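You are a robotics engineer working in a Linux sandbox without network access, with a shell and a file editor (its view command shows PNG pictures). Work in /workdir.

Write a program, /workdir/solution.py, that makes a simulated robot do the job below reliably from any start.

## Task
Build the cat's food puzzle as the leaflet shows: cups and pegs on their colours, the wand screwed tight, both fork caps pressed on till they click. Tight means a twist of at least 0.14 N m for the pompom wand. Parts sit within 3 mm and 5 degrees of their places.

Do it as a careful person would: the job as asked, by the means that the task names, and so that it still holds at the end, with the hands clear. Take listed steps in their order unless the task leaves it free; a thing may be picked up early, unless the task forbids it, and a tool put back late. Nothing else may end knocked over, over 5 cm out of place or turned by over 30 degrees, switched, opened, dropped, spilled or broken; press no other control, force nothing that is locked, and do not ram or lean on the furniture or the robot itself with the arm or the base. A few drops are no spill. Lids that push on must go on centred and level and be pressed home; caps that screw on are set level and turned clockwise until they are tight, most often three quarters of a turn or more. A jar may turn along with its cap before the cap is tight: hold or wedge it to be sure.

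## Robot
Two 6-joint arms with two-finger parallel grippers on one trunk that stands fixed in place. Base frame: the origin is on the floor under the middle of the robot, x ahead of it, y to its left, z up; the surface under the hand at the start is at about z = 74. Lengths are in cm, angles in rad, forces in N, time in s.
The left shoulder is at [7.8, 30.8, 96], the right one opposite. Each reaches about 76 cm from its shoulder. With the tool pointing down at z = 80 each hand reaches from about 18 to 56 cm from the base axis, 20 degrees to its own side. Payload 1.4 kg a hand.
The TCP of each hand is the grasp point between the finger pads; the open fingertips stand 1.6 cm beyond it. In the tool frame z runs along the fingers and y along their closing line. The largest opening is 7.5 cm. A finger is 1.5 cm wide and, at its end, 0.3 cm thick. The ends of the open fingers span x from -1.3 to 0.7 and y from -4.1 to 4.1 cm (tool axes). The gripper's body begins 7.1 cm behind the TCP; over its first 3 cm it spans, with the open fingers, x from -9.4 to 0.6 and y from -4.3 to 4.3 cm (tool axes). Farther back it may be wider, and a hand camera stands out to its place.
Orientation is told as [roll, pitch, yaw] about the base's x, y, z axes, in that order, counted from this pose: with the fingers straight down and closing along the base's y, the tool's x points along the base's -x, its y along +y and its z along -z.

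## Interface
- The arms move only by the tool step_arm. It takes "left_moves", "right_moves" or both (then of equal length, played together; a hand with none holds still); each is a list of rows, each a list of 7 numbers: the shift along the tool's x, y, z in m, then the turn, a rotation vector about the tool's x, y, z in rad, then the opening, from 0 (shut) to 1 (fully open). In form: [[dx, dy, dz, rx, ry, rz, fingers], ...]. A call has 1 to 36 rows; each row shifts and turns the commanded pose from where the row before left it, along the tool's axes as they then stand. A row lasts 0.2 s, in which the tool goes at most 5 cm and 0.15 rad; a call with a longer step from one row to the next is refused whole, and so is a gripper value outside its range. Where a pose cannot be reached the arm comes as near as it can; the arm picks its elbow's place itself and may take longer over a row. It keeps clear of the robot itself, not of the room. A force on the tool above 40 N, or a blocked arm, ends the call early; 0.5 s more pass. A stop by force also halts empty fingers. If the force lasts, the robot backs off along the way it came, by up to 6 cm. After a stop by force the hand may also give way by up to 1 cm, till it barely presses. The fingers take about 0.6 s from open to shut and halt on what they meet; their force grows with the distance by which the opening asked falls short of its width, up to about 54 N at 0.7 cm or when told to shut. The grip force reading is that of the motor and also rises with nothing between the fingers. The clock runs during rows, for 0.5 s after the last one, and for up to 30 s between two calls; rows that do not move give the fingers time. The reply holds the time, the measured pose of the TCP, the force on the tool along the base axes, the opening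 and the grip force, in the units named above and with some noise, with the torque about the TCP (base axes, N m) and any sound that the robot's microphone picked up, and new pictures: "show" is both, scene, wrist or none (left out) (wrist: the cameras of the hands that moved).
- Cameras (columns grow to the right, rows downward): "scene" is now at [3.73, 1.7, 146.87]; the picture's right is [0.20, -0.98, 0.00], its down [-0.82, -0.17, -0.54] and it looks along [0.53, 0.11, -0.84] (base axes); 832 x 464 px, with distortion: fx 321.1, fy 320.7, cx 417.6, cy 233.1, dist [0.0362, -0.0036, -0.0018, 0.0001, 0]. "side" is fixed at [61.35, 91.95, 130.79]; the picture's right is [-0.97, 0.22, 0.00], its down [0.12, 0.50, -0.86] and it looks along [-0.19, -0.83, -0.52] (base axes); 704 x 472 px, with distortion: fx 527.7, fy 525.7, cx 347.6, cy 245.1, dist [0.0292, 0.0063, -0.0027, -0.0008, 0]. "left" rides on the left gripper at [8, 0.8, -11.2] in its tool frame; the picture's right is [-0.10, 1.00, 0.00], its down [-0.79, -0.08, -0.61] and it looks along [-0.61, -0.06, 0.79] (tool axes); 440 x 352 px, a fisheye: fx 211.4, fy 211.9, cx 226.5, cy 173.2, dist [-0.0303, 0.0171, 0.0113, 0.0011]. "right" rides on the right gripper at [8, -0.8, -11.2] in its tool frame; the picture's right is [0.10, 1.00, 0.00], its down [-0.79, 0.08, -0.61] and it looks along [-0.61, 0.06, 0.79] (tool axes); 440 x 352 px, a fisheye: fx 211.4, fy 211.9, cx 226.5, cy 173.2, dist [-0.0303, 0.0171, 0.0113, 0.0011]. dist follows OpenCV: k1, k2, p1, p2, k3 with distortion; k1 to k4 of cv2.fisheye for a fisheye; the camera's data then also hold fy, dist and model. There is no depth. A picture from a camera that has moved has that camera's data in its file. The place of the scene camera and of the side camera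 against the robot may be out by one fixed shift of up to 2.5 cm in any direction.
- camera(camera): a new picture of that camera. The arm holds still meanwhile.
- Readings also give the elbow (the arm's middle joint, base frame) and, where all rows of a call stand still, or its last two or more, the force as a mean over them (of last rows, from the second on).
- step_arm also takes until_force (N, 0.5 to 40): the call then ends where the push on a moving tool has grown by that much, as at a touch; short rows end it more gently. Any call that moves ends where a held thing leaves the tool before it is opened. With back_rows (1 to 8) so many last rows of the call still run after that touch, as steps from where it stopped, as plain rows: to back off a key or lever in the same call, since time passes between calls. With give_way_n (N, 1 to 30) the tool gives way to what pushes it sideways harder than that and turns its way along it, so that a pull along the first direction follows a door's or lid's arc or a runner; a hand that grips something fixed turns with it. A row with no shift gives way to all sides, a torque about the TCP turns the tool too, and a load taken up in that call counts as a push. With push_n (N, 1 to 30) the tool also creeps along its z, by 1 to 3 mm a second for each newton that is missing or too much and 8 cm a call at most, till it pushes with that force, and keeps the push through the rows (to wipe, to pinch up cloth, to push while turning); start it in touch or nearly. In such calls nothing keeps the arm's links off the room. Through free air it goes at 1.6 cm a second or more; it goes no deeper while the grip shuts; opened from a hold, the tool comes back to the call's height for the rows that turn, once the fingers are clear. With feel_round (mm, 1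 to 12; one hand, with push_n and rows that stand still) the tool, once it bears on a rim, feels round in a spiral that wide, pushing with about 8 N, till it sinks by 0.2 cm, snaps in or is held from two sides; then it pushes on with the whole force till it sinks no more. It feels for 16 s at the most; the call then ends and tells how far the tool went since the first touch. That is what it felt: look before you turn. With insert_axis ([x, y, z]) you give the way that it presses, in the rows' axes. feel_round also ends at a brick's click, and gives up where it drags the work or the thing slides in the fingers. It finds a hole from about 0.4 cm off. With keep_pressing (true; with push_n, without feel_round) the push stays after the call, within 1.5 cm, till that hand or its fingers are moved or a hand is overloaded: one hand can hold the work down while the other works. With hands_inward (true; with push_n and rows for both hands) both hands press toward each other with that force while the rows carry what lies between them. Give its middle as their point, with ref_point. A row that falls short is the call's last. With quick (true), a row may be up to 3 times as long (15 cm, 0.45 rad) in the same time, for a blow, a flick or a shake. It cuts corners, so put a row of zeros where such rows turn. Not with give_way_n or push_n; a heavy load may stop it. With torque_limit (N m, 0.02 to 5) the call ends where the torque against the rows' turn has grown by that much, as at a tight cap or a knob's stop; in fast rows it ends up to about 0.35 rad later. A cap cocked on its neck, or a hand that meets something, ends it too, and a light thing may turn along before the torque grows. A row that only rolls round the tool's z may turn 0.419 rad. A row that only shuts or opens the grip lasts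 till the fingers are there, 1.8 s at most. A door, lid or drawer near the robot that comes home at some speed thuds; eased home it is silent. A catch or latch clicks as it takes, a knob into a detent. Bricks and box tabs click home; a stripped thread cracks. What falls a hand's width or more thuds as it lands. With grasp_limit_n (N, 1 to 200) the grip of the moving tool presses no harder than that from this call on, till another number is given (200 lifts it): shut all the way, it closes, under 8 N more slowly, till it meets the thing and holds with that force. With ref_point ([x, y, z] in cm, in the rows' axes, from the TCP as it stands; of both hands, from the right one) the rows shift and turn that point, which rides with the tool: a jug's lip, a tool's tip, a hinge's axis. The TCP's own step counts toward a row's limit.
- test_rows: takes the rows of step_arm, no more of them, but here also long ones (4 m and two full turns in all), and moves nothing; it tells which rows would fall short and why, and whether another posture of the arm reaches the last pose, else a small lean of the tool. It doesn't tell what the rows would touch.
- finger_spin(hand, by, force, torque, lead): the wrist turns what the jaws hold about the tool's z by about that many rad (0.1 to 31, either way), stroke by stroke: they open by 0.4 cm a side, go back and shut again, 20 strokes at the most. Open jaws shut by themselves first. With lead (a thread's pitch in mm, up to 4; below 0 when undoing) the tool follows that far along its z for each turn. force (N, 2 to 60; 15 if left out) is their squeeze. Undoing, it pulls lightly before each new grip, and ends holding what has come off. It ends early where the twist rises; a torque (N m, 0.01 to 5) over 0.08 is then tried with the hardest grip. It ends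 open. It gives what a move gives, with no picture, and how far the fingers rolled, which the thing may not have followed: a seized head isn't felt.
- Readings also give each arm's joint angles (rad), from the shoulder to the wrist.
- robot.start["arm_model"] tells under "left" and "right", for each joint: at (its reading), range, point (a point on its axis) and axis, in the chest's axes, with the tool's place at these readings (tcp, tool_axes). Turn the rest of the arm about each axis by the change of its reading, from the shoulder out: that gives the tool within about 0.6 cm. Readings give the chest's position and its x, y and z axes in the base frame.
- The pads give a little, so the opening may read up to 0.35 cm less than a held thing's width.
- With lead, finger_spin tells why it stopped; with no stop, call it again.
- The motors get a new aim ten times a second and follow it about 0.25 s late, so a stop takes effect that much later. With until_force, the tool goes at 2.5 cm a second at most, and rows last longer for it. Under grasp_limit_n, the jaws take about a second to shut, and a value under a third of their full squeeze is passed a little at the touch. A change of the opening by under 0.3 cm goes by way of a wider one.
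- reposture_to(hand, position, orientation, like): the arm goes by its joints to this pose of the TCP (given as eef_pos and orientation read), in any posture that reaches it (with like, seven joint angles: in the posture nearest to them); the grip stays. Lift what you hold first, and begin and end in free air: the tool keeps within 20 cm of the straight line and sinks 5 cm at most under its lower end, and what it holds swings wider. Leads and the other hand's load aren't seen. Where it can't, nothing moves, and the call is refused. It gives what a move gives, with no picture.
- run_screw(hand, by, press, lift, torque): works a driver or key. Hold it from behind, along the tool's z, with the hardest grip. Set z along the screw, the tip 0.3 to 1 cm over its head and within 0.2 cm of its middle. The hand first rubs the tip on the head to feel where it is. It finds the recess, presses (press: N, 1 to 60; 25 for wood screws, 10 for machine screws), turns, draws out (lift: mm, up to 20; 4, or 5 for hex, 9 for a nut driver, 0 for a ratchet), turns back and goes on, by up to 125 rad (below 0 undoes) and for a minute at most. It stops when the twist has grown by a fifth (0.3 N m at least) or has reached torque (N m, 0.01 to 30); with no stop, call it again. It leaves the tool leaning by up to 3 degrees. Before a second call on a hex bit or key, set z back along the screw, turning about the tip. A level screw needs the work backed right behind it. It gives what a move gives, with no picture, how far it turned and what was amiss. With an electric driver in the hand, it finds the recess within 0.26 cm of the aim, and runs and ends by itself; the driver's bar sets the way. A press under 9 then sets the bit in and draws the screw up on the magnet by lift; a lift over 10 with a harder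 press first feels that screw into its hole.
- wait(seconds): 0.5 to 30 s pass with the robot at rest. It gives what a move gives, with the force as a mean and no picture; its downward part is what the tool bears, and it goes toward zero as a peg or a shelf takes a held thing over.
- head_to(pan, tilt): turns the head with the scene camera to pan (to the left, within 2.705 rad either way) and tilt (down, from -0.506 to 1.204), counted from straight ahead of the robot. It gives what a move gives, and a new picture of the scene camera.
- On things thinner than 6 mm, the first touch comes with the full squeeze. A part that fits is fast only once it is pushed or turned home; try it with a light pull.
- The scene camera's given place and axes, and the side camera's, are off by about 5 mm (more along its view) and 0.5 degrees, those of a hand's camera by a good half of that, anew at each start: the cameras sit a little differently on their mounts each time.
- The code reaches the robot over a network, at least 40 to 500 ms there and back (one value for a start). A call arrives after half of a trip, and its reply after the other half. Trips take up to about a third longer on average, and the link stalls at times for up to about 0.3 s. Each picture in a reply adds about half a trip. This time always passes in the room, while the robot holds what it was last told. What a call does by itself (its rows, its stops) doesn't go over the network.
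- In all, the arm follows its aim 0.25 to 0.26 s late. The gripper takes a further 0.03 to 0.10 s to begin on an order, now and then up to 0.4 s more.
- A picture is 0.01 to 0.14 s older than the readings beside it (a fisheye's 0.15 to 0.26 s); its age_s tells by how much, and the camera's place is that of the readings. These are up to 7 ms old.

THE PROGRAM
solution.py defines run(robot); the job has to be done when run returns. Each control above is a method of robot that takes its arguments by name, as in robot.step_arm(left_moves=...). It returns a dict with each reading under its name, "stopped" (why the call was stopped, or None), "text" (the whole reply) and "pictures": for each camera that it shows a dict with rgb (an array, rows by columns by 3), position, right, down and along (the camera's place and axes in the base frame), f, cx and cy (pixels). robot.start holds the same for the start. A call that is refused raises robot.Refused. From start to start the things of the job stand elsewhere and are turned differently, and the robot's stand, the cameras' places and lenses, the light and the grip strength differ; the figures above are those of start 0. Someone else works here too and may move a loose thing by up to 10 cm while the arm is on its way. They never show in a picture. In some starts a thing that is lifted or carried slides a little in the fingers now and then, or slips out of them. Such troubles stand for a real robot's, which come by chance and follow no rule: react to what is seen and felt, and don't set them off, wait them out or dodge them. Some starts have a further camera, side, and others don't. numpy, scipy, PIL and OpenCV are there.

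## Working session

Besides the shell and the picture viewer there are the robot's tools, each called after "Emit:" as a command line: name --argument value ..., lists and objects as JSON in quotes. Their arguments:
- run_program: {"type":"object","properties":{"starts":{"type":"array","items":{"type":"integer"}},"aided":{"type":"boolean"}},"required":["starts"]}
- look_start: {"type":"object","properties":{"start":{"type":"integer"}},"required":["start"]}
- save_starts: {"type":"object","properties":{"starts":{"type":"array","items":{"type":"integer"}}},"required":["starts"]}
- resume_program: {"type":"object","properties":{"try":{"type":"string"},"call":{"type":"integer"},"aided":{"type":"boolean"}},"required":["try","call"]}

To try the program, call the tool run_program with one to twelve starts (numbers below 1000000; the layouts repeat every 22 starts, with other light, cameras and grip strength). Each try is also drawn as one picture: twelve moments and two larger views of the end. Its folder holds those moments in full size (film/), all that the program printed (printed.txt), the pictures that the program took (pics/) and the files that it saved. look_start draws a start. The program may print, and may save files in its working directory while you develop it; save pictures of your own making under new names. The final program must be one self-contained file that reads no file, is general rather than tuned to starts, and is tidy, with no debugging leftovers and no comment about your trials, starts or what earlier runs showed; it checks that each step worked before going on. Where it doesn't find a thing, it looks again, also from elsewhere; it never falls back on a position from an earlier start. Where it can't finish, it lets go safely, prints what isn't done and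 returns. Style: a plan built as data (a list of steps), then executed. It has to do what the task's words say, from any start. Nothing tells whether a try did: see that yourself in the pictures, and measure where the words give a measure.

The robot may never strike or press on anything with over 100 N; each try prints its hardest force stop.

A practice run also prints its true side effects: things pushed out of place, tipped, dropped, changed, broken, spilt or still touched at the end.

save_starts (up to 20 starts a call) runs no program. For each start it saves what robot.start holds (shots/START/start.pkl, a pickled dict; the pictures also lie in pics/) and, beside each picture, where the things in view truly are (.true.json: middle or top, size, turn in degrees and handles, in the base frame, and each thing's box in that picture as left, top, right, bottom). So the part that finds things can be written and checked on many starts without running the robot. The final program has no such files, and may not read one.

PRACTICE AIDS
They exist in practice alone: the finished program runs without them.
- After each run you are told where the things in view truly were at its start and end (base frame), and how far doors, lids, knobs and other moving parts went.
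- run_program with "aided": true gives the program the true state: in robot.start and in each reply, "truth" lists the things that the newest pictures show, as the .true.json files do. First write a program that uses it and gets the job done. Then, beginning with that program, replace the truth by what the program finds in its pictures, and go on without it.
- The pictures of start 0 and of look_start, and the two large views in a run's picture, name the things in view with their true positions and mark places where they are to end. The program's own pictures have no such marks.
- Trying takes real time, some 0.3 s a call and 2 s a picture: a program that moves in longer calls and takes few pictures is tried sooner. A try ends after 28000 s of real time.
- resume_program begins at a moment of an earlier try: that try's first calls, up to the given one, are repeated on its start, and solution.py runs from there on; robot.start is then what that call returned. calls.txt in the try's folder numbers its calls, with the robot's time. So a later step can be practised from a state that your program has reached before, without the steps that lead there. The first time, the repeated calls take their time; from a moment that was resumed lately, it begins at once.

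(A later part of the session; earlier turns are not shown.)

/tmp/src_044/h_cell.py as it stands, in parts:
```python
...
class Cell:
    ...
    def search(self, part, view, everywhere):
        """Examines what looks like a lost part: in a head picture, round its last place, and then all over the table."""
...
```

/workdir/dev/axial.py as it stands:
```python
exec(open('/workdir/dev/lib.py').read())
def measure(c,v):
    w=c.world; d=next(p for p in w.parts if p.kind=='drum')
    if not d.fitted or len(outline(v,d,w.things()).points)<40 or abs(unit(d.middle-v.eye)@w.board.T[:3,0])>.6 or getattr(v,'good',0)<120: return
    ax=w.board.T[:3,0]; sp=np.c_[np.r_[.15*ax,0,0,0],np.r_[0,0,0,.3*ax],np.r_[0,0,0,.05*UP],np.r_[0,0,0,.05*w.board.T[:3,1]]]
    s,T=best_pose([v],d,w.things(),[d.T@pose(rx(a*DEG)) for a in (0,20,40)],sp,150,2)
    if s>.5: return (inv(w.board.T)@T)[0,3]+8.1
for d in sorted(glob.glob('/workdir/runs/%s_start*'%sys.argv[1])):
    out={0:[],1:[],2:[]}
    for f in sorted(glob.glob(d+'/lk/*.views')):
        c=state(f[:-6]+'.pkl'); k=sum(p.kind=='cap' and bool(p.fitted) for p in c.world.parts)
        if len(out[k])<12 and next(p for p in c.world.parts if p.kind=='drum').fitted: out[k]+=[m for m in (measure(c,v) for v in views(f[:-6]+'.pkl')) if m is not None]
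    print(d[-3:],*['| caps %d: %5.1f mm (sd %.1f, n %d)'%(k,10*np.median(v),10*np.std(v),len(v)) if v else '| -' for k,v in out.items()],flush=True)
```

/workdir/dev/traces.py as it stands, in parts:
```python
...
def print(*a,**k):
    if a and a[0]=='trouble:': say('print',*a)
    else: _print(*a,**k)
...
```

```bash
cd /workdir && for f in runs/041_start119 runs/037_start82 runs/037_start84; do grep -a -A40 Traceback $f/say.txt | grep -a -E "Error|Exception|Cap|line" | tail -3 | cut -c1-200; done; cat dev/hook.py | head -120
```

```text
  File "solution.py", line 2805, in call
    if time.time()-ST['wall']>CAP: raise TimeoutError('wall cap')
TimeoutError: wall cap
  File "solution.py", line 2712, in _rec
    if ST['tr']>MAXT: raise TimeoutError('too many troubles')
TimeoutError: too many troubles
  File "solution.py", line 2712, in _rec
    if ST['tr']>MAXT: raise TimeoutError('too many troubles')
TimeoutError: too many troubles
# ======== DEV HOOK
import pickle,time,base64,zlib,traceback,os,io
np.set_printoptions(precision=2,suppress=True,linewidth=200)
G_=globals(); ST={'n':0,'t':0,'depth':0,'cpu':time.process_time(),'wall':time.time()}; BLOB=None; ONLY=None; CAP=4800
ROBOT=[*FINGERS.values(),*KNUCKLES.values(),PALM,WRIST,LIMB]
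def say(*a):
    with open('say.txt','a') as f: print('%4d %4.0fs'%(ST['n'],ST['t']),' '*ST['depth'],*a,file=f)
def tw(t): return '[%s]d [%s]mm'%(' '.join('%.1f'%x for x in t[:3]/DEG),' '.join('%.1f'%x for x in t[3:]*10))
def ps(T): return 'None' if T is None else '(%.1f %.1f %.1f y%.0f l%.0f)'%(*T[:3,3],heading(T)/DEG,math.acos(np.clip(T[2,2],-1,1))/DEG)
class Spy:
    def __init__(s,robot): s.r=robot; s.start=robot.start; s.Refused=robot.Refused
    def __getattr__(s,name):
        def call(**kw):
            if time.time()-ST['wall']>CAP: raise TimeoutError('wall cap')
            try: r=getattr(s.r,name)(**kw)
            except s.Refused as e: say('REFUSED',name,e); raise
            ST['n']+=1; ST['t']=r.get('time_s',ST['t'])
            odd=[l for l in r.get('text','').split('\n') if l and not any(k in l for k in ('time_s','_eef_pos','_orientation','_force:','mean force','_wrist_torque','_grip_width','_joint angles','_elbow','joints allow','chest ','head pan','stops so far','every row is'))]
            if odd: say('~',name,*[o[:230] for o in odd])
            return r
        return call
def draw(view,things,centre,r=70,scale=3,among=None):
    im=cv2.resize(view.rgb,None,fx=scale,fy=scale,interpolation=cv2.INTER_CUBIC)
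    for t in things:
        if t.T is None: continue
        l=match(outline(view,t,among or things),2)
        if not len(l.points): continue
        for p,o in zip(view.project(apply(t.T,l.points)),l.agreeing()): cv2.circle(im,(int(round(((p[0]+.5)*scale-.5)*8)),int(round(((p[1]+.5)*scale-.5)*8))),8,(0,255,0) if o else (255,0,255),-1,cv2.LINE_AA,3)
    if r:
        im=cv2.copyMakeBorder(im,900,900,900,900,0); x,y=(np.clip(view.project(centre),0,view.size)*scale+900).astype(int); im=im[y-r*scale:y+r*scale,x-r*scale:x+r*scale]
    return np.ascontiguousarray(im[::-1,::-1] if view.fisheye else im)
def overlay(views,things,centre,name,r=70,scale=3):
    name='%04d_%s'%(ST['n'],name.replace(' ','_'))
    im=np.hstack([draw(v,things,centre,r,scale,ST['cell'].world.things()) for v in views])
    cv2.putText(im,name,(3,14),0,0.5,(255,255,0)); os.makedirs('o',exist_ok=True); cv2.imwrite('o/%s.jpg'%name,im[...,::-1])
def status(arm,tag=''):
    r=arm.reply; s=arm.side
    say(tag,'lag',arm.lag()*10,'F',r[s+'_force'],'Tq',r[s+'_wrist_torque'],'w',arm.width,r[s+'_finger_force'],'STOP' if r['stopped'] else '')
def consts():
    C={('c',k):v for k,v in G_.items() if isinstance(v,type) and k in('Cell','World','Arm','Thing','Seat','Leg','Grasp','Place','Hook','Meeting')}
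    C.update({('s',k):v for k,v in SHAPES.items()}); C.update({('g',k,i):g for k,v in GRASPS.items() for i,g in enumerate(v)})
    C.update({('r',k,i):g for k,v in RESCUES.items() for i,g in enumerate(v)})
    C.update({('p',i,j):p for i,s in enumerate(PLAN) for j,p in enumerate(s.places)}); return C
def dump(cell,name):
    C={id(v):k for k,v in consts().items()}; C[id(cell.robot)]=('robot',)
    for a in cell.arms.values(): C[id(a.reply)]=('reply',)
    for a in cell.arms.values():
        if a.picture is not None: C[id(a.picture)]=('none',)
    class P(pickle.Pickler):
        def persistent_id(s,o): return C.get(id(o))
    os.makedirs(name,exist_ok=True)
    with open(name+'/%04d.pkl'%ST['n'],'wb') as f: P(f).dump((ST['n'],cell))
def restore(robot,blob):
    C=consts(); C['robot',]=robot; C['reply',]=robot.start; C['none',]=None
    class U(pickle.Unpickler):
        def persistent_load(s,k): return C.get(k)
    ST['n'],cell=U(io.BytesIO(blob)).load(); return cell
def trace(name,before=None,after=None,owner=None):
    f=G_[name] if owner is None else getattr(owner,name)
    def g(*a,**k):
        if before: 
            m=before(*a,**k)
            if m is not None: say(name,m)
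        ST['depth']+=1
        try: r=f(*a,**k)
        finally: ST['depth']-=1
        if after:
            m=after(r,*a,**k)
            if m is not None: say('=',name,m)
        return r
    if owner is None:
        G_[name]=g
        for s in PLAN:
            if s.fasten is f: s.fasten=g
    else: setattr(owner,name,g)
def gname(g): 
    k,i=next(((k,v.index(g)) for k,v in [*GRASPS.items(),*RESCUES.items()] if g in v),(0,-1)); return 'g%d t%.0f w%.1f'%(i,math.acos(-g.G[2,2])/DEG,g.width)
def sname(s): return 'SHED' if s is None else '%s%s'%('table' if s.carrier is None else s.carrier.kind,ps(s.local))
def layout(w): return '\n'.join('      %s %s %s %s'%(t.kind,t.colour,ps(t.T),'F' if t.fitted else '' if t.carrier is None else t.carrier.kind) for t in [w.board,w.holder,w.leaflet]+w.parts)
```

```bash
cd /workdir && grep -a -h REFUSED runs/04*/say.txt | cut -c12-150 | sed 's/^ *//' | sort | uniq -c | sort -rn | head -5; sed -n 40,200p src/a_geometry.py; cat src/b_shapes.py
```

```text
def rz(a):
    return rot([0, 0, a])


def pose(R=None, p=(0, 0, 0)):
    T = np.eye(4)
    if R is not None:
        T[:3, :3] = R
    T[:3, 3] = p
    return T


def at(x, y, z, yaw=0.0):
    return pose(rz(yaw), (x, y, z))


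def inv(T):
    return pose(T[:3, :3].T, -T[:3, :3].T @ T[:3, 3])


def apply(T, points):
    return np.asarray(points, float) @ T[:3, :3].T + T[:3, 3]


def shifted(T, d):
    return pose(T[:3, :3], T[:3, 3] + d)


def raised(T, h):
    return shifted(T, h * UP)


def no_lower(T, level):
    return raised(T, max(0.0, level - T[2, 3]))


def nudged(T, twist):
    """T turned about its own origin by twist[:3] and shifted by twist[3:], both in base axes."""
    return pose(rot(twist[:3]) @ T[:3, :3], T[:3, 3] + twist[3:])


def between(A, B):
    """The twist that nudges A to B."""
    return np.r_[rotvec(B[:3, :3] @ A[:3, :3].T), B[:3, 3] - A[:3, 3]]


def turned(T, v, about):
    R = rot(v)
    return pose(R @ T[:3, :3], about + R @ (T[:3, 3] - about))


def norm(v):
    return float(np.linalg.norm(v))


def unit(v):
    return v / (np.linalg.norm(v, axis=-1, keepdims=True) + 1e-12)


def wrap(a):
    return (a + math.pi) % (2 * math.pi) - math.pi


def heading(T):
    return math.atan2(T[1, 0], T[0, 0])


def angle(u, v):
    return math.acos(np.clip(unit(u) @ unit(v), -1, 1))


def aligning(u, v):
    """The rotation vector that takes direction u to v."""
    return unit(np.cross(u, v)) * angle(u, v)


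def tool_axes(yaw, tilt=0.0):
    """Fingers closing level, pointing down and leaning by tilt toward the heading yaw."""
    return rz(yaw) @ ry(-tilt) @ DOWN


# ----------------------------------------------------------------------------- kinematics

SIDE = {"left": 1.0, "right": -1.0}
OTHER = {"left": "right", "right": "left"}
JOINT_RANGE = np.array([[-2.58, 3.01], [-1.53, 2.05], [0.515, 3.05], [-1.535, 1.535], [0.035, 3.1], [-2.059, 2.059]])
UPPER_ARM, FOREARM, FOREARM_BEND = 26.4, math.hypot(24.5, 6.0), math.atan2(6.0, 24.5)
FLANGE = np.array([[0, 0, 1], [0, 1, 0], [-1, 0, 0.0]])


def arm_base(side):
    return np.array([6.0, 30.0 * SIDE[side], 96.0])


def forward(side, q):
    """The tool's pose at these joint angles, and the places of the elbow and the wrist."""
    s = SIDE[side]
    R = rz(-s * q[0])
    elbow = arm_base(side) + R @ [2, 0, 0] + R @ ry(q[1]) @ [0, 0, UPPER_ARM]
    R = R @ ry(q[1] + q[2] - math.pi / 2)
    wrist = elbow + R @ [24.5, 0, 6.0]
    R = R @ ry(q[3])
    hand = wrist + R @ [7.4, 0, 0]
    R = R @ rz(s * (q[4] - math.pi / 2)) @ rx(-s * q[5])
    return pose(R @ FLANGE, hand + R @ [16.63, 0, -4.4]), elbow, wrist


def joints(side, T):
    """Joint angles for one tool pose or a stack of them, and the reach to spare in cm."""
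    s = SIDE[side]
    y, z = T[..., :3, 1], T[..., :3, 2]
    w = T[..., :3, 3] - 4.4 * T[..., :3, 0] - 16.63 * z - arm_base(side)
    swing = np.arctan2(w[..., 1], w[..., 0])
    c, n = np.cos(swing), np.sin(swing)
    aside = np.arcsin(np.clip(c * z[..., 1] - n * z[..., 0], -1, 1))
    pitch = np.arctan2(-z[..., 2], c * z[..., 0] + n * z[..., 1])
    out = np.hypot(w[..., 0], w[..., 1]) - 2 - 7.4 * np.cos(pitch)
    high = w[..., 2] + 7.4 * np.sin(pitch)
    span = np.hypot(out, high)
    bend = np.arccos(np.clip((span**2 - UPPER_ARM**2 - FOREARM**2) / (2 * UPPER_ARM * FOREARM), -1, 1))
    shoulder = np.arctan2(out, high) - np.arctan2(FOREARM * np.sin(bend), UPPER_ARM + FOREARM * np.cos(bend))
    elbow = bend + FOREARM_BEND
    y_out, y_side = c * y[..., 0] + n * y[..., 1], c * y[..., 1] - n * y[..., 0]
    y_along = np.cos(pitch) * y_out - np.sin(pitch) * y[..., 2]
    roll = np.arctan2(np.sin(pitch) * y_out + np.cos(pitch) * y[..., 2], np.cos(aside) * y_side - np.sin(aside) * y_along)
    q = np.stack([-s * swing, shoulder, elbow, pitch - shoulder - elbow + math.pi / 2, math.pi / 2 + s * aside, -s * roll], -1)
    return q, UPPER_ARM + FOREARM - span


def room(side, T, offsets):
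    """How far inside the arm's range a pose lies, in cm; a joint's degree counts as a quarter of a cm."""
    q, spare = joints(side, T)
    inside = np.minimum(q - np.maximum(offsets, 0) - JOINT_RANGE[:, 0], JOINT_RANGE[:, 1] - q + np.minimum(offsets, 0)).min(-1)
    return np.minimum(spare, inside / DEG / 4)


# ----------------------------------------------------------------------------- shapes

TABLE = 74.0
GRAZING = 0.09  # a face seen more flatly than this mirrors what lies behind it
COLOURS = {
    "table": (150, 151, 156), "wood": (225, 197, 148), "edge": (150, 115, 70), "hole": (75, 48, 22), "dark": (88, 62, 48),
    "pit": (22, 14, 10), "fork": (195, 148, 88), "fork top": (228, 195, 135), "black": (36, 36, 40), "white": (232, 232, 232), "steel": (175, 185, 200),
    "pink": (190, 112, 145), "purple": (100, 60, 132), "teal": (35, 105, 105), "orange": (215, 115, 35),
    "green": (68, 124, 70), "red": (175, 35, 28), "yellow": (190, 150, 35), "blue": (28, 70, 140),
    "red ring": (215, 75, 60), "yellow ring": (230, 208, 80), "blue ring": (68, 115, 175),
    "orange ring": (230, 152, 75), "green ring": (88, 148, 80), "robot": (52, 52, 54), "paper": (232, 228, 218), "hollow": (0, 0, 0),
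}


class Solid:
    """A convex piece: the planes of its faces, and points along its edges with the two faces that meet there."""

    def __init__(self, corners, colour=None, ball=False, spacing=0.2):
        self.corners, self.colour, self.ball = np.asarray(corners, float), colour, ball
        hull = ConvexHull(self.corners)
        self.planes, face = np.unique(np.round(hull.equations, 5) + 0.0, axis=0, return_inverse=True)
        face = face.ravel()
        self.middle = (self.corners.min(0) + self.corners.max(0)) / 2
        self.radius = np.linalg.norm(self.corners - self.middle, axis=1).max()
        points, tangents, faces = [], [], []
        for i, (simplex, neighbours) in enumerate(zip(hull.simplices, hull.neighbors)):
            for k, j in enumerate(neighbours):
                if j > i and self.planes[face[i], :3] @ self.planes[face[j], :3] < 0.9999:
                    a, b = self.corners[np.delete(simplex, k)]
                    n = max(1, round(norm(b - a) / spacing))
                    points.append(a + (b - a) * (np.arange(n)[:, None] + 0.5) / n)
                    tangents += [unit(b - a)] * n
                    faces += [(face[i], face[j])] * n
        self.points, self.tangents, self.faces = np.concatenate(points), np.array(tangents), np.array(faces)

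    def silhouette(self, eye, creases):
        if self.ball:
            d = eye - self.middle
            u = unit(np.cross(d, [0.3, 0.5, 0.8]))
            ring = circle(1, 48) @ [u, np.cross(unit(d), u)]
            lean = min(self.radius / norm(d), 0.9)
            return self.middle + self.radius * (ring * math.sqrt(1 - lean**2) + unit(d) * lean), np.cross(unit(d), ring), ring
        front = (self.planes[:, :3] @ eye + self.planes[:, 3])[self.faces] > GRAZING * np.linalg.norm(self.points - eye, axis=1)[:, None]
        rim = front.any(1) if creases else front[:, 0] != front[:, 1]
        return self.points[rim], self.tangents[rim], self.planes[self.faces[rim], :3].sum(1)

    def distance(self, points):
        return (points @ self.planes[:, :3].T + self.planes[:, 3]).max(-1)


def circle(r, n=32):
    a = np.arange(n) * 2 * math.pi / n
    return r * np.c_[np.cos(a), np.sin(a)]


def box(x, y, z, colour=None, spacing=0.2):
    """A box; each side is given by its two ends or by half its length."""
    return Solid(list(itertools.product(*[s if np.ndim(s) else (-s, s) for s in (x, y, z)])), colour, spacing=spacing)


def lathe(profile, colour=None, n=32, T=np.eye(4)):
    return Solid(apply(T, [(*p, z) for r, z in profile for p in circle(r, n)]), colour)


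def slab(profile, half, colour=None):
    return Solid([(x, y, z) for y, z in profile for x in (-half, half)], colour)


def ball(r, z, colour):
    corners = [(*p, z + r * math.sin(a)) for a in np.linspace(-1.4, 1.4, 9) for p in circle(r * math.cos(a), 12)]
    return Solid(corners, colour, ball=True)


def border(corners, z, inside, outside):
    """Points along a level, anticlockwise outline, each with its tangent, its normal and the colour on either side."""
    rows = []
    for a, b in zip(corners, np.roll(corners, -1, 0)):
        n, t = max(1, round(norm(b - a) / 0.3)), unit(b - a)
        rows += [(*(a + (b - a) * (i + 0.5) / n), z, *t, 0, t[1], -t[0], 0, *COLOURS[inside], *COLOURS[outside]) for i in range(n)]
    return rows


def disc(x, y, r):
    n = max(12, round(r * 24))
    return circle(r / math.cos(math.pi / n), n) + (x, y)


def oblong(x, y, dx, dy):
    return np.array([(x - dx, y - dy), (x + dx, y - dy), (x + dx, y + dy), (x - dx, y + dy)])


class Shape:
    """Convex solids that make up a thing, and patches on top of the first: each an outline, its colour and the one round it, if it is sharp."""

    def __init__(self, solids, patches=()):
        self.solids, self.patches, self.top = solids, patches, solids[0].corners[:, 2].max()
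        self.markings = np.reshape([row for p in patches if p[2] for row in border(p[0], self.top, *p[1:])], (-1, 15))
        self.paint = np.zeros((640, 640, 3), np.uint8) if patches else None
        for corners, colour, _ in patches:
            cv2.fillConvexPoly(self.paint, np.int32(np.round(20 * corners + 320)), COLOURS[colour])
        self.corners = np.concatenate([s.corners for s in solids])
        self.middle = (self.corners.min(0) + self.corners.max(0)) / 2
        self.radius = np.linalg.norm(self.corners - self.middle, axis=1).max()

    def edges(self, eye, creases=False):
        parts = [np.c_[np.hstack(rim), np.zeros((len(rim[0]), 3))] for rim in (s.silhouette(eye, creases) for s in self.solids)]
        m = self.markings[self.markings[:, 2] < eye[2]]
        rows = np.concatenate(parts + [np.c_[m[:, :9], tone(m[:, 9:12]) - tone(m[:, 12:])]])
        return rows[:, :3], rows[:, 3:6], rows[:, 6:9], rows[:, 9:]

    def painted(self, points, colours):
        """The colours of points on the thing, with the patches laid over."""
        x, y = np.int32(np.clip(np.round(20 * points[:, :2] + 320), 0, 639)).T
        paint = self.paint[y, x]
        return np.where((paint.any(1) & (abs(points[:, 2] - self.top) < 0.01))[:, None], paint, colours)

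    def distance(self, points):
        return np.min([s.distance(points) for s in self.solids], 0)


@dataclass(eq=False)
class Thing:
    """Something in the room. A vague thing only hides and hinders: its shape is a rough one.

    A thing with a carrier (the board or the holder) stands at the pose local on it and moves with it.
    A hand gives it a berth of so many cm more than other things."""
    kind: str
    shape: Shape
    colour: str
    T: np.ndarray = None
    vague: bool = False
    berth: float = 0.0
    carrier: object = None
    local: np.ndarray = None
    fitted: object = None

    @property
    def middle(self):
        return apply(self.T, self.shape.middle)

    def put(self, T, carrier=None):
        self.T, self.carrier, self.local = T, carrier, None if carrier is None else inv(carrier.T) @ T


BOARD_TOP, SUNK, HOLDER_TOP = 2.4, 1.2, 1.6
STUD = (1.6, 0.2)
FORK_SLOTS = [(-13.6, 5.0), (-2.6, 5.0)]
FENCE_SLOTS = [(6.6, -4.8), (10.2, -4.8), (13.8, -4.8)]
PEG_HOLES = {"green": [(7.0, 3.6), (11.4, 3.6)], "orange": [(4.8, 8.0), (9.2, 8.0), (13.6, 8.0)]}
CUP_WELLS = {"red": (-12.2, -6.6), "yellow": (-6.2, -6.6), "blue": (-0.2, -6.6)}
HOLDER_PLACES = {
    "fence": [at(u, -5, 0.4) for u in (-9.5, -5.5, -1.5)],
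    "fork": [at(u, -5, 0.4) for u in (3.5, 8.5)],
    "tall peg": [at(u, v, 0.4) for u, v in ((-9.5, 3.5), (-0.3, 3.5), (-7.2, 8), (-4.9, 3.5), (-2.6, 8))],
    "wand": [at(7, 4.4, 0.4)],
}


def board_shape():
    patches = [patch for colour, p in CUP_WELLS.items() for patch in ((disc(*p, 2.8), colour + " ring", "wood"), (disc(*p, 2.15), "edge", None))]
    patches += [(oblong(*p, 0.51, 1.81), "hole", "wood") for p in FORK_SLOTS] + [(oblong(*p, 0.32, 4.22), "hole", "wood") for p in FENCE_SLOTS]
    for colour, holes in PEG_HOLES.items():
        for p in holes:
            patches += [(disc(*p, 1.2), colour + " ring", "wood"), (disc(*p, 0.46), "hole", "wood")]
    return Shape([box(16, 10.5, (0, BOARD_TOP), spacing=0.5)], patches)


def peg_shape(height):
    return Shape([lathe([(0.37, 0), (0.46, 0.15), (0.46, 1.25)], n=24), lathe([(0.78, 1.25), (0.78, height - 0.26), (0.54, height)])])


def finger_shape(s):
    cuts = [(1.4, -0.42, 0.25), (0.8, -1.0, 0.41), (-0.5, -2.06, 0.56), (-2.5, -3.1, 1.23), (-4.4, -5.8, 2.08)]
    rings = [[(x, s * y, z) for x in (back, 0.6) for y in (0, thick)] for z, back, thick in cuts]
    return Shape([Solid(a + b) for a, b in zip(rings, rings[1:])])


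LEVEL_AXIS = pose(ry(math.pi / 2) @ rz(math.pi / 6))
SHAPES = {
    "board": board_shape(),
    "holder": Shape([box(12, 10.5, (0, HOLDER_TOP), spacing=0.4)],
                    [(disc(*T[:2, 3], 0.5), "pit", "dark") for T in HOLDER_PLACES["tall peg"][3:]]),
    "leaflet": Shape([Solid([(x, y, z) for y in (-21, 21) for x, z in ((0, 0), (15, 26), (19, 0))], spacing=0.7)]),
    "wand": Shape([lathe([(1.32, 0), (1.32, 2.35), (1.17, 2.5)], "black"), lathe([(0.41, 2.5), (0.41, 10.3)], n=24), ball(1.36, 11.5, "pink")]),
    "fork": Shape([box(0.5, 1.8, (0, 5.55))]
                  + [slab([(s * 1.8, 5), (s * 1.8, 7.4), (s * 0.67, 7.4), (s * 0.48, 7), (s * 0.48, 5)], 0.5) for s in (-1, 1)]),
    "drum": Shape([lathe([(2.45, -4.3), (2.45, 4.3)], n=6, T=LEVEL_AXIS), lathe([(0.4, -6.25), (0.4, 6.25)], "steel", 16, LEVEL_AXIS)]),
    "cap": Shape([box(0.78, 2.08, (0, 1.5))]),
    "short peg": peg_shape(4.5),
    "tall peg": peg_shape(6.7),
    "fence": Shape([box(0.3, 4.2, (0, 3.7))]
                   + [slab([(max(y - 1.4, -4.2), 3.7), (min(y + 1.4, 4.2), 3.7), (y, 4.4)], 0.3) for y in (-4.2, -1.4, 1.4, 4.2)]),
    "cup": Shape([lathe([(1.82, 0), (2.02, 0.2), (2.05, 2.92), (1.98, 3.0)], n=48)], [(disc(0, 0, 1.78), "hollow", "black")]),
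    "lid": Shape([lathe([(1.56, 0), (1.76, 0.3), (1.76, 0.7)]), lathe([(2.24, 0.7), (2.24, 1.04)], n=48),
                  lathe([(0.7, 1.04), (0.7, 2.2)], n=24), lathe([(0.7, 2.16), (0.9, 2.67), (0.7, 2.91)], n=24)]),
}
FINGERS = {s: finger_shape(s) for s in (-1, 1)}
KNUCKLES = {s: Shape([box((-9.4, 0.7), (0, 3 * s), (-7.1, -4.3), spacing=9)]) for s in (-1, 1)}
PALM = Shape([box((-9.4, 0.7), 4.5, (-9.5, -7), spacing=9), box((-7.3, -1.5), 2.9, (-20, -9), spacing=9)])
WRIST = Shape([box((0, 10.5), 2.2, (-14.2, -10.4), spacing=9), box((-14, 0), 4, (-24, -15.5), spacing=9)])
LIMB = Shape([lathe([(4.5, -3), (4.5, 28)], n=8)])
TRUNK = Thing("trunk", Shape([box((-20, 16.5), 44, (TABLE, 85.6), spacing=9), lathe([(7, 85), (7, 128)], n=12, T=at(-3, 0, 0))]
                             + [lathe([(7.6, 85), (7.6, 102)], n=12, T=at(6, 30 * s, 0)) for s in (-1, 1)]), "robot", np.eye(4), True, 1.2)


def gripper(tool, width, vague=True, berth=0.0):
    """The fingers and the palm, as things that show in the hand's own camera."""
    jaws = [Thing("finger", shapes[s], "robot", tool @ at(0, s * width / 2, 0), vague or shapes is KNUCKLES, berth)
            for shapes in (FINGERS, KNUCKLES) for s in (-1, 1)]
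    return jaws + [Thing("palm", PALM, "robot", tool, True, berth)]


def whole_hand(tool, width, berth):
    return gripper(tool, width, berth=berth) + [Thing("wrist", WRIST, "robot", tool, True, 1.7 * berth)]


def whole_arm(side, tool, width, berth=1.5):
    """An arm as things that the other one has to look past and keep clear of."""
    _, elbow, wrist = forward(side, joints(side, tool)[0])
    limbs = [Thing("limb", LIMB, "robot", pose(rot(aligning(UP, end - elbow)), elbow), True, 4.0) for end in (arm_base(side), wrist)]
    return whole_hand(tool, width, berth) + limbs
```

```bash
cd /workdir && cat src/[a-j]_*.py > /tmp/all.py && python3 - <<'E'
import ast,re,collections
src=open('/tmp/all.py').read(); t=ast.parse(src)
names=collections.Counter()
for n in ast.walk(t):
    if isinstance(n,ast.Name) and isinstance(n.ctx,ast.Load): names[n.id]+=1
    if isinstance(n,ast.Attribute) and isinstance(n.ctx,ast.Load): names[n.attr]+=1
    if isinstance(n,ast.keyword) and n.arg: names['kw:'+n.arg]+=1
for n in ast.walk(t):
    if isinstance(n,(ast.FunctionDef,ast.ClassDef)) and not names[n.name] and not n.name.startswith('__'): print('unused def',n.name,n.lineno)
    if isinstance(n,ast.Name) and isinstance(n.ctx,ast.Store) and not names[n.id] and n.id!='_': print('unused name',n.id,n.lineno)
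    if isinstance(n,ast.Attribute) and isinstance(n.ctx,ast.Store) and not names[n.attr]: print('unused attr',n.attr,n.lineno)
    if isinstance(n,(ast.Import,ast.ImportFrom)):
        for a in n.names:
            if not names[a.asname or a.name]: print('unused import',a.name)
    if isinstance(n,ast.FunctionDef):
        loads={m.id for m in ast.walk(n) if isinstance(m,ast.Name) and isinstance(m.ctx,ast.Load)}
        for a in n.args.args+n.args.kwonlyargs:
            if a.arg not in loads and a.arg not in('self','cls'): print('unused arg',n.name,a.arg)
        for m in ast.walk(n):
            if isinstance(m,ast.Name) and isinstance(m.ctx,ast.Store) and m.id not in loads and m.id!='_': print('unused local',n.name,m.id)
print('max line',max(len(l) for l in src.split('\n')), 'lines>150:',sum(len(l)>150 for l in src.split('\n')))
for i,l in enumerate(src.split('\n')):
    if '#' in l and '-----' not in l: print(i+1,l[:170])
    if re.search(r'\b(open|print|pickle|truth)\(',l) or re.search(r'(?i)\b(trial|layout|debug|todo|earlier run|start \d)',l): print('>>',i+1,l[:170])
E
```

```text
unused def wrap 101
unused arg raking_route goal
unused def run 2865
max line 165 lines>150: 7
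181 GRAZING = 0.09  # a face seen more flatly than this mirrors what lies behind it
1963 PATIENCE = 3600  # s, after which no further part is picked up
>> 2745     print("trouble:", trouble)
>> 2757             print("trouble:", more)
>> 2873         print("giving up:", trouble)
>> 2875     print("not done: " + ", ".join(missing) if missing else "the puzzle is built")
```

```bash
cd /workdir && diff -rq src /tmp/src_044; grep -n "wrap(" dev/*.py | head; cat dev/ed.py; awk 'length>150{print FILENAME": "FNR": "$0}' src/*.py
```

```text
dev/fixlay.py:18:    print(s,len(out),len(lids),line,'drum d%.1f rel %.0f'%(math.hypot(dr[0,3]-6,dr[1,3]-30),math.degrees(wrap(2*(heading(dr)-math.atan2(dr[1,3]-30,dr[0,3]-6)))/2)),'lid',np.round(max(math.hypot(t['centre'][0]-6,t['centre'][1]-30) for t in lids),1))
dev/t4.py:3:    W=load(s); print(s,['(%.0f,%.0f d%.1f rel%.0f)'%(p.T[0,3],p.T[1,3],math.hypot(p.T[0,3]-6,p.T[1,3]-30),math.degrees(wrap(2*(heading(p.T)-math.atan2(p.T[1,3]-30,p.T[0,3]-6)))/2)) for p in W.parts if p.kind=='cap'])
dev/x2.py:21:            now=round(math.degrees(wrap(heading(arm.target())-heading(T0)))); say('   now',now)
dev/x3.py:14:            now=round(math.degrees(wrap(heading(arm.target())-heading(T0)))); say('   now',now)
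def sub(p,a,b,n=1):
    p=next(__import__('glob').iglob('/workdir/src/%s_*.py'%p)) if len(p)==1 else p
    s=open(p).read(); assert s.count(a)>=1,(p,a); assert n==0 or s.count(a)==n,(p,a,s.count(a)); open(p,'w').write(s.replace(a,b))
def span(p,a,b,new):
    p=next(__import__('glob').iglob('/workdir/src/%s_*.py'%p)) if len(p)==1 else p
    s=open(p).read(); i=s.index(a); j=len(s) if b is None else s.index(b,i+1); open(p,'w').write(s[:i]+new+s[j:])
src/b_shapes.py: 7:     "pit": (22, 14, 10), "fork": (195, 148, 88), "fork top": (228, 195, 135), "black": (36, 36, 40), "white": (232, 232, 232), "steel": (175, 185, 200),
src/f_plan.py: 487:                 best = min(best, (costs[i] + 3 * math.exp(-gap / 0.3), [Leg(side, grasp, np.eye(4), goal if upright(part.T) else None)]), key=lambda entry: entry[0])
src/f_plan.py: 568:         rows.append([(Choice(world, side, kind, seat, grasps, things), e + [g.cost for g in grasps]) for side, e in zip(SIDE, extra) for seat in seats])
src/g_arm.py: 354:                 self.watched = self.gap_to(witness.body(), tools) > 2 or self.allowed([P for T in tools for P in line_of(self.target(), T, 4, 0.12)[-1:]])
src/h_cell.py: 100:                    for option in itertools.islice(arm.viewpoints([np.asarray(point, float)], along, arm.partner.body() if arm.partner.held else ()), 1)]
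src/i_skills.py: 480:     """Pinches a wall of one of the board's cup wells and draws the board along a way, bearing some of its weight. The board trails the hand by FLEX."""
src/j_main.py: 59:     planners = ((3.0, functools.partial(route, carries=(1,))), (6.5, route), (11.0, route_by_hand_over), (11.0, raking_route), (16.0, makeshift_route))
```

```bash
cd /workdir && cat dev/traces.py | tail -40; sed -n 120,200p dev/hook.py
```

```text
    ST['seat']=(s,t); T=s.T@t@inv(a.grip); v=s.T[:3,:3].T@(T@a.camera)[:3,2]
    return 'tilt %.0f view %.2f %.2f room %.1f gap %.1f'%(math.acos(-T[2,2])/DEG,v[0],v[1],a.room(T),clearance(a.balls(T,False),a.obstacles()))
trace('bear',None,lambda r,a,*x,**k:status(a,'bear '+_rel(a)),Arm)
trace('hook_in',lambda a,s,t,h:'pull %s'%h.pull[:2])
for _n in('sink_straight','rub_in','feel_in'): trace(_n,None,lambda r,a,*x:'%s F%.0f'%(_rel(a),a.force[2]))
trace('sits_home',None,lambda r,a,*x:'%s %s'%(r,_rel(a)))
trace('find_mouth',None,lambda r,*a:ps(r))
def _st(r,w,vs,p): keep(vs,'left'); overlay(vs,[p],p.middle,'left_'+p.kind); s,T=best_pose(vs,p,w.things(),[p.T],np.diag([.04,.04,.04,.2,.2,.2]),300); return '%s %.2f off %s'%(r,s,'' if T is None else tw(between(p.T,T)))
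trace('still_there',None,_st)
trace('tighten',lambda a,f,i:'idle %.2f'%i,lambda r,*a:r)
for _n in('press_in','clip_on','set_down'): trace(_n,lambda *a,**k:(ST.update(fresh=True),_seat(*a))[1])
for _n in('screw_on','let_go'): trace(_n,lambda *a,**k:'')
def _mv(r,a,*p,**k):
    if k.get('pace') in(0.27,0.5): status(a,'dn '+_rel(a))
    elif VERBOSE or 'torque_limit' in k or k.get('opening')==0 or k.get('still')==3 and 'grasp_limit_n' in k: status(a,'mv')
VERBOSE=False
def _se0(a,T,*x): ST['se']=[]
def _se(r,a,T,*x):
    if r>0.35: return 'off %.2f room %.1f '%(r,a.room(a.target()))+' '.join(ST['se'])
trace('settle',_se0,_se,Arm)
_note=Arm.note
def _nt(a,r):
    _note(a,r)
    if 'se' in ST and len(ST['se'])<6 and hasattr(a,'aim'): ST['se'].append('| %s F%s'%(((a.aim-a.told)[:3,3]*10).round(),a.force.round()))
Arm.note=_nt
trace('move',None,_mv,Arm)
_run=run
def run(robot):
    robot=Spy(robot); made=[]
    if BLOB:
        cell=restore(robot,base64.b64decode(BLOB)); G_['Cell'].__new__=lambda *a:cell; Cell.__init__=lambda *a:None; Cell.survey=lambda s:None
        if any(p.fitted for p in cell.world.parts): G_['bring_board_near']=lambda c,k=(),f=bring_board_near:k and f(c,k)
    init=Cell.__init__
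    def spy_init(s,r): init(s,r); made.append(s); ST['cell']=s
    Cell.__init__=spy_init
    if ONLY: 
        co=carry_out; G_['carry_out']=lambda c,s:co(c,s) if s.name in ONLY else None
    try: _run(robot)
    except Exception: say(traceback.format_exc()); print(traceback.format_exc()[-130:])
    say('END cpu %.0f wall %.0f\n'%(time.process_time()-ST['cpu'],time.time()-ST['wall'])+layout(made[0].world)); dump(made[0],'st')
```

```bash
cd /workdir && sed -n 455,595p src/f_plan.py; grep -n "wrap(" dev/hook.py dev/traces.py dev/fake.py dev/lib.py dev/axial.py; grep -n -B2 -A3 "drum_offset\|slide_drum" dev/traces.py
```

```text
    core = (depths > np.maximum(0.22, 0.72 * depths.max(1, keepdims=True))).any(0)
    flats = np.array([turn[:3, :3] @ g.across for turn in symmetries(kind, np.eye(4)) for g in GRASPS[kind] + RESCUES[kind]])
    return points[depths.max(0) > 0][:1500], points[core], np.unique(flats.round(3), axis=0)


def makeshift_route(world, part, goal, shunned):
    """Any grasp, however askew, with which a part can be taken to where it is easier to get at: its cost and its leg."""
    things, (points, core, flats) = world.obstacles(without=[part]), filling(part.kind)
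    dice, best, n = np.random.default_rng(len(shunned)), (np.inf, []), 30000
    for side in SIDE:
        aside, lean, roll, x, z = dice.uniform((-1, -0.4, -1, -0.5, 0.1), (1, 1.25, 1, 0.1, 1.2), (n, 5)).T
        yaw = math.atan2(*(part.middle - arm_base(side))[1::-1]) + 2 * aside**3
        tools, held = np.tile(np.eye(4), (n, 1, 1)), apply(part.T, core[dice.integers(len(core), size=n)])
        tools[:, :3, :3] = Rotation.from_euler("ZYZ", np.c_[yaw, -lean, 2 * roll**3]).as_matrix() @ DOWN
        tools[:, :3, 3] = held - x[:, None] * tools[:, :3, 0] - z[:, None] * tools[:, :3, 2]
        spare = np.min([room(side, at(0, 0, lift) @ tools, world.errors(side)[:6]) for lift in (0, 4.5)], 0)
        along = abs(tools[:, :3, 1] @ part.T[:3, :3] @ flats.T)
        skew, slant = np.arccos(np.clip(along.max(1), 0, 1)), abs(tools[:, 2, 1])
        costs = (skew / (35 * DEG)) ** 2 + 0.3 * np.linalg.norm(held - part.middle, axis=1) + 2 * np.exp(-abs(spare) / 0.5) + z**2 + slant
        order = np.argsort(costs)[((spare > 0.1) & (skew < 60 * DEG) & (slant < 0.7))[np.argsort(costs)]]
        hand = hand_balls(side, 2.5)
        order = order[least_gaps(np.r_[hand[:10], hand[10::50], hand[-8:]], tools[order], things) > -0.1]
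        for i in order[:500]:
            if costs[i] > best[0]:
                break
            local = apply(inv(tools[i]) @ part.T, points)
            between_pads = local[(local[:, 2] < TIP + 0.3) & (local[:, 0] < 0.9) & (local[:, 0] > 0.85 * local[:, 2] - 2.2), 1]
            width, tool = round(np.ptp(between_pads) + 0.1, 1), tools[i] @ at(0, (between_pads.max() + between_pads.min()) / 2, 0)
            hand = np.vstack([placed(hand_balls(side, round(width + 1.0, 1)), tool), arm_balls(side, tool)])
            gap = clearance(np.vstack([hand + (*h * way_out(tool), 0) for h in (0, 1.5, 3.5, 6)]), things + [part], 1.0)
            if gap > 0.08 and width < OPEN - 1.0:
                grasp = Grasp(inv(part.T) @ tool, width, 1.0, across=flats[along[i].argmax()], slack=width)
                best = min(best, (costs[i] + 3 * math.exp(-gap / 0.3), [Leg(side, grasp, np.eye(4), goal if upright(part.T) else None)]), key=lambda entry: entry[0])
    return 12.0 + best[0], best[1]


def raking(tool):
    """The shift by which a hand at this pose rakes a part toward itself."""
    return -7.0 * unit(tool[:3, 2] * (1, 1, 0))


def raking_route(world, part, goal, shunned):
    """How to lay the backs of the shut fingers on the far edge of a part, to draw it nearer over the table: the cost and the leg."""
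    things, points, best = world.obstacles(without=[part]), apply(part.T, filling(part.kind)[0]), (np.inf, [])
    side = min(SIDE, key=lambda s: norm(part.middle - arm_base(s)))
    hand, reach = hand_balls(side, 0.0), part.middle - arm_base(side)
    for aside, tilt, roll in itertools.product((0, -10, 10, -30, 30), (30, 40, 48, 54, 60, 66), (-90, -70, 70, 90)):
        yaw = math.atan2(reach[1], reach[0]) + aside * DEG
        R, local = tool_axes(yaw, tilt * DEG) @ rz(roll * DEG), (points - part.middle) @ rz(yaw)
        tip = part.middle + (local[abs(local[:, 1]) < 0.7, 0].max() + 0.7) * rz(yaw)[:, 0]
        tools = np.array([pose(R, np.r_[tip[:2], z] - TIP * R[:, 2]) for z in np.arange(points[:, 2].max() + 1.5, TABLE, -0.1)])
        tool = tools[np.argmax(least_gaps(hand[hand[:, 2] > -3], tools, [part], 0) < 0)]
        spare = min(room(side, T, world.errors(side)[:6]) for T in (tool, raised(tool, 4), shifted(tool, raking(tool))))
        way = [np.r_[t * raking(tool), 0] for t in np.linspace(0, 1, 5)]
        gap = clearance(np.vstack([np.r_[placed(hand, tool), arm_balls(side, tool)] + d for d in way]), things)
        free = clearance(np.vstack([np.c_[points[::20], np.zeros(len(points[::20]))] + d for d in way[1:]]), things, floor=0)
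        if spare > 0.5 and gap > 0.2 and free > 0:
            cost = tilt / 60 + 2 * math.exp(-spare) + math.exp(-gap / 0.3) + math.exp(-free)
            best = min(best, (cost, [Leg(side, Grasp(inv(part.T) @ tool, 0.0, 0.0), np.eye(4), None)]), key=lambda entry: entry[0])
    fee = 11.0 if norm(reach[:2]) > 60 and not (part.kind in SLENDER and upright(part.T)) else 18.0
    return fee + best[0] + 2 * sum(not grasp.width for _, grasp in shunned), best[1]


# ----------------------------------------------------------------------------- where the board should lie

BOARD_GYRATION = 10.5
PINCHES = [at(u, -9.6, BOARD_TOP + 0.15) for u, _ in CUP_WELLS.values()] + [at(u, -6.6, BOARD_TOP + 0.15, math.pi / 2) for u in (-9.2, -3.2)]
PINCH_GRASPS = fan(0, (0, 0, 0), 1.8, 1.8, tilts=(0, 10, 20, 30, 38, 44))


def dragged(T, point, shift, steps=8):
    """The poses that a sliding board goes through when one of its points is pulled straight by shift."""
    way = [T]
    for _ in range(steps):
        lever, d = way[-1][:3, :3] @ point * (1, 1, 0), np.r_[shift / steps, 0]
        turn = np.cross(lever, d) / (BOARD_GYRATION**2 + lever @ lever)
        way.append(shifted(turned(way[-1], turn, apply(way[-1], point)), d))
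    return way


def in_the_way(world, way):
    """What the board would meet on sliding through these poses."""
    def meets(thing):
        corners = apply(thing.T, np.concatenate([s.points[::3] for s in thing.shape.solids]))
        corners = corners[corners[:, 2] < TABLE + BOARD_TOP]
        gaps = [np.max(abs(apply(inv(T), corners)[:, :2]) - (16, 10.5), 1) for T in way]
        return np.any(np.array(gaps) < np.minimum(gaps[0] - 0.15, np.linspace(0.8, 1.8, len(way))[:, None]))

    return [t for t in world.obstacles(without=[world.board]) if t is not TRUNK and t.carrier is not world.board and meets(t)]


def way_aside(world, part, shunned):
    """The leg that takes a loose part to a resting place well away from the board; nothing if there is no easy one."""
    board, options = world.board, [(7.0, None)]
    for seat in resting_places(world, part):
        apart = board.shape.distance(apply(inv(board.T), [seat.T[:3, 3]]))[0]
        if seat.carrier is world.holder or apart > 9 and abs((seat.T - board.T)[1, 3]) > 22:
            cost, legs = route(world, part, seat, shunned, (1,))
            options += [(cost + seat.cost / 2, leg) for leg in legs]
    return min(options, key=lambda entry: entry[0])[1]


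def best_drag(world, jobs, stuck, shunned):
    """How to drag the board so that the jobs, each a part's kind with its alternative seats, get easier, and stuck parts get more room.

    Returns the hand, the tool's pose in the board's frame and the board's way, or nothing if it had best stay. Loose parts may be in that way."""
    board, things, rows = world.board, [world.board, TRUNK] + [part for part in world.parts if part.fitted], []
    for kind, seats in jobs:
        grasps, sources = GRASPS[kind], [Seat(p.T) for p in world.parts if p.kind == kind and p.T is not None and not p.fitted]
        fetch = np.full((len(SIDE), len(grasps)), 99.0)
        for source in sources:
            fetch = np.minimum(fetch, [Choice(world, side, kind, source, grasps, [TRUNK]).bounds() for side in SIDE])
        extra = np.minimum(fetch - fetch.min(), 4.0 if kind in ("fence", "wand") else 1.0)
        rows.append([(Choice(world, side, kind, seat, grasps, things), e + [g.cost for g in grasps]) for side, e in zip(SIDE, extra) for seat in seats])
        things = things + [Thing(kind, SHAPES[kind], "wood", seats[0].T)]

    def burdens(T):
        move = T @ inv(board.T)
        reaching = [min(15, *(choice.best(extra, choice.strains(move, 9.0))[0] for choice, extra in row)) for row in rows]
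        apart = [max(0.0, board.shape.distance(apply(inv(T) @ part.T, part.shape.corners)).min()) for part in stuck]
        return np.r_[np.array(reaching) ** 1.3, 40 * np.exp(-np.array(apart) / 2.0)]

    def hold(pinch, way):
        seat = Seat(pinch, board, via=[inv(board.T @ pinch) @ T @ pinch for T in way[2::2]])
        near = world.obstacles(without=[board, *in_the_way(world, way)])
        choices = [Choice(world, side, "board", seat, PINCH_GRASPS, near) for side in SIDE]
        (cost, g, s), choice = min(((c.best(), c) for c in choices), key=lambda entry: entry[0][0])
        return (choice.side, inv(board.T) @ choice.tools[g, s]) if cost < 3.5 else None

    present, loose, options = burdens(board.T), [part for part in world.parts if part.carrier is None], []
    for pinch in (p for p in PINCHES if present.max() > 3.8 and hold(p, [board.T])):
        for length, direction in itertools.product((2, 4, 7, 10, 13), circle(1, 12)):
            way = dragged(board.T, pinch[:3, 3], length * direction)
            moved, blockers = between(board.T, way[-1]), in_the_way(world, way)
            fee = 2.5 + 0.3 * norm(moved[3:]) + 0.05 * abs(moved[2]) / DEG + 6 * len(blockers)
            if apply(way[-1], board.shape.corners)[:, 0].min() > 20 and set(blockers) <= set(loose) and fee < np.maximum(present - 1.5, 0).sum():
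                options.append((burdens(way[-1]).sum() + fee - present.sum(), pinch, way))
    movable = functools.cache(lambda part: way_aside(world, part, shunned))
    for loss, pinch, way in sorted(options, key=lambda entry: entry[0]):
        if loss < 0 and (grip := hold(pinch, way)) and all(map(movable, in_the_way(world, way))):
            return *grip, way
27-trace('best_meeting',None,lambda r,w,p,s,h,se:None if len(h)>1 else '%.1f %s'%(r[0],r[2] and ps(r[2].T)+gname(r[2].grasp)))
28-trace('shed',lambda *a:'')
29:trace('drum_offset',lambda c,d:dump(c,'st'),lambda r,*a:'%.1f mm'%(10*r)); trace('slide_drum',lambda *a:'')
30-def _bp(r,vs,t,th,g,*a,**k):
31-    if t.kind=='drum' and t.fitted and len(g)==3 and r[1] is not None:
32-        ax=ST['cell'].world.board.T[:3,0]; keep(vs,'ax'); overlay(vs,[Thing('drum',t.shape,t.colour,r[1])],t.middle,'axial',110,2); return 'score %.2f off %.1f cos %.2f far %.0f'%(r[0],10*(r[1]-t.T)[:3,3]@ax,unit(t.middle-vs[0].eye)@ax,norm(t.middle-vs[0].eye))
```

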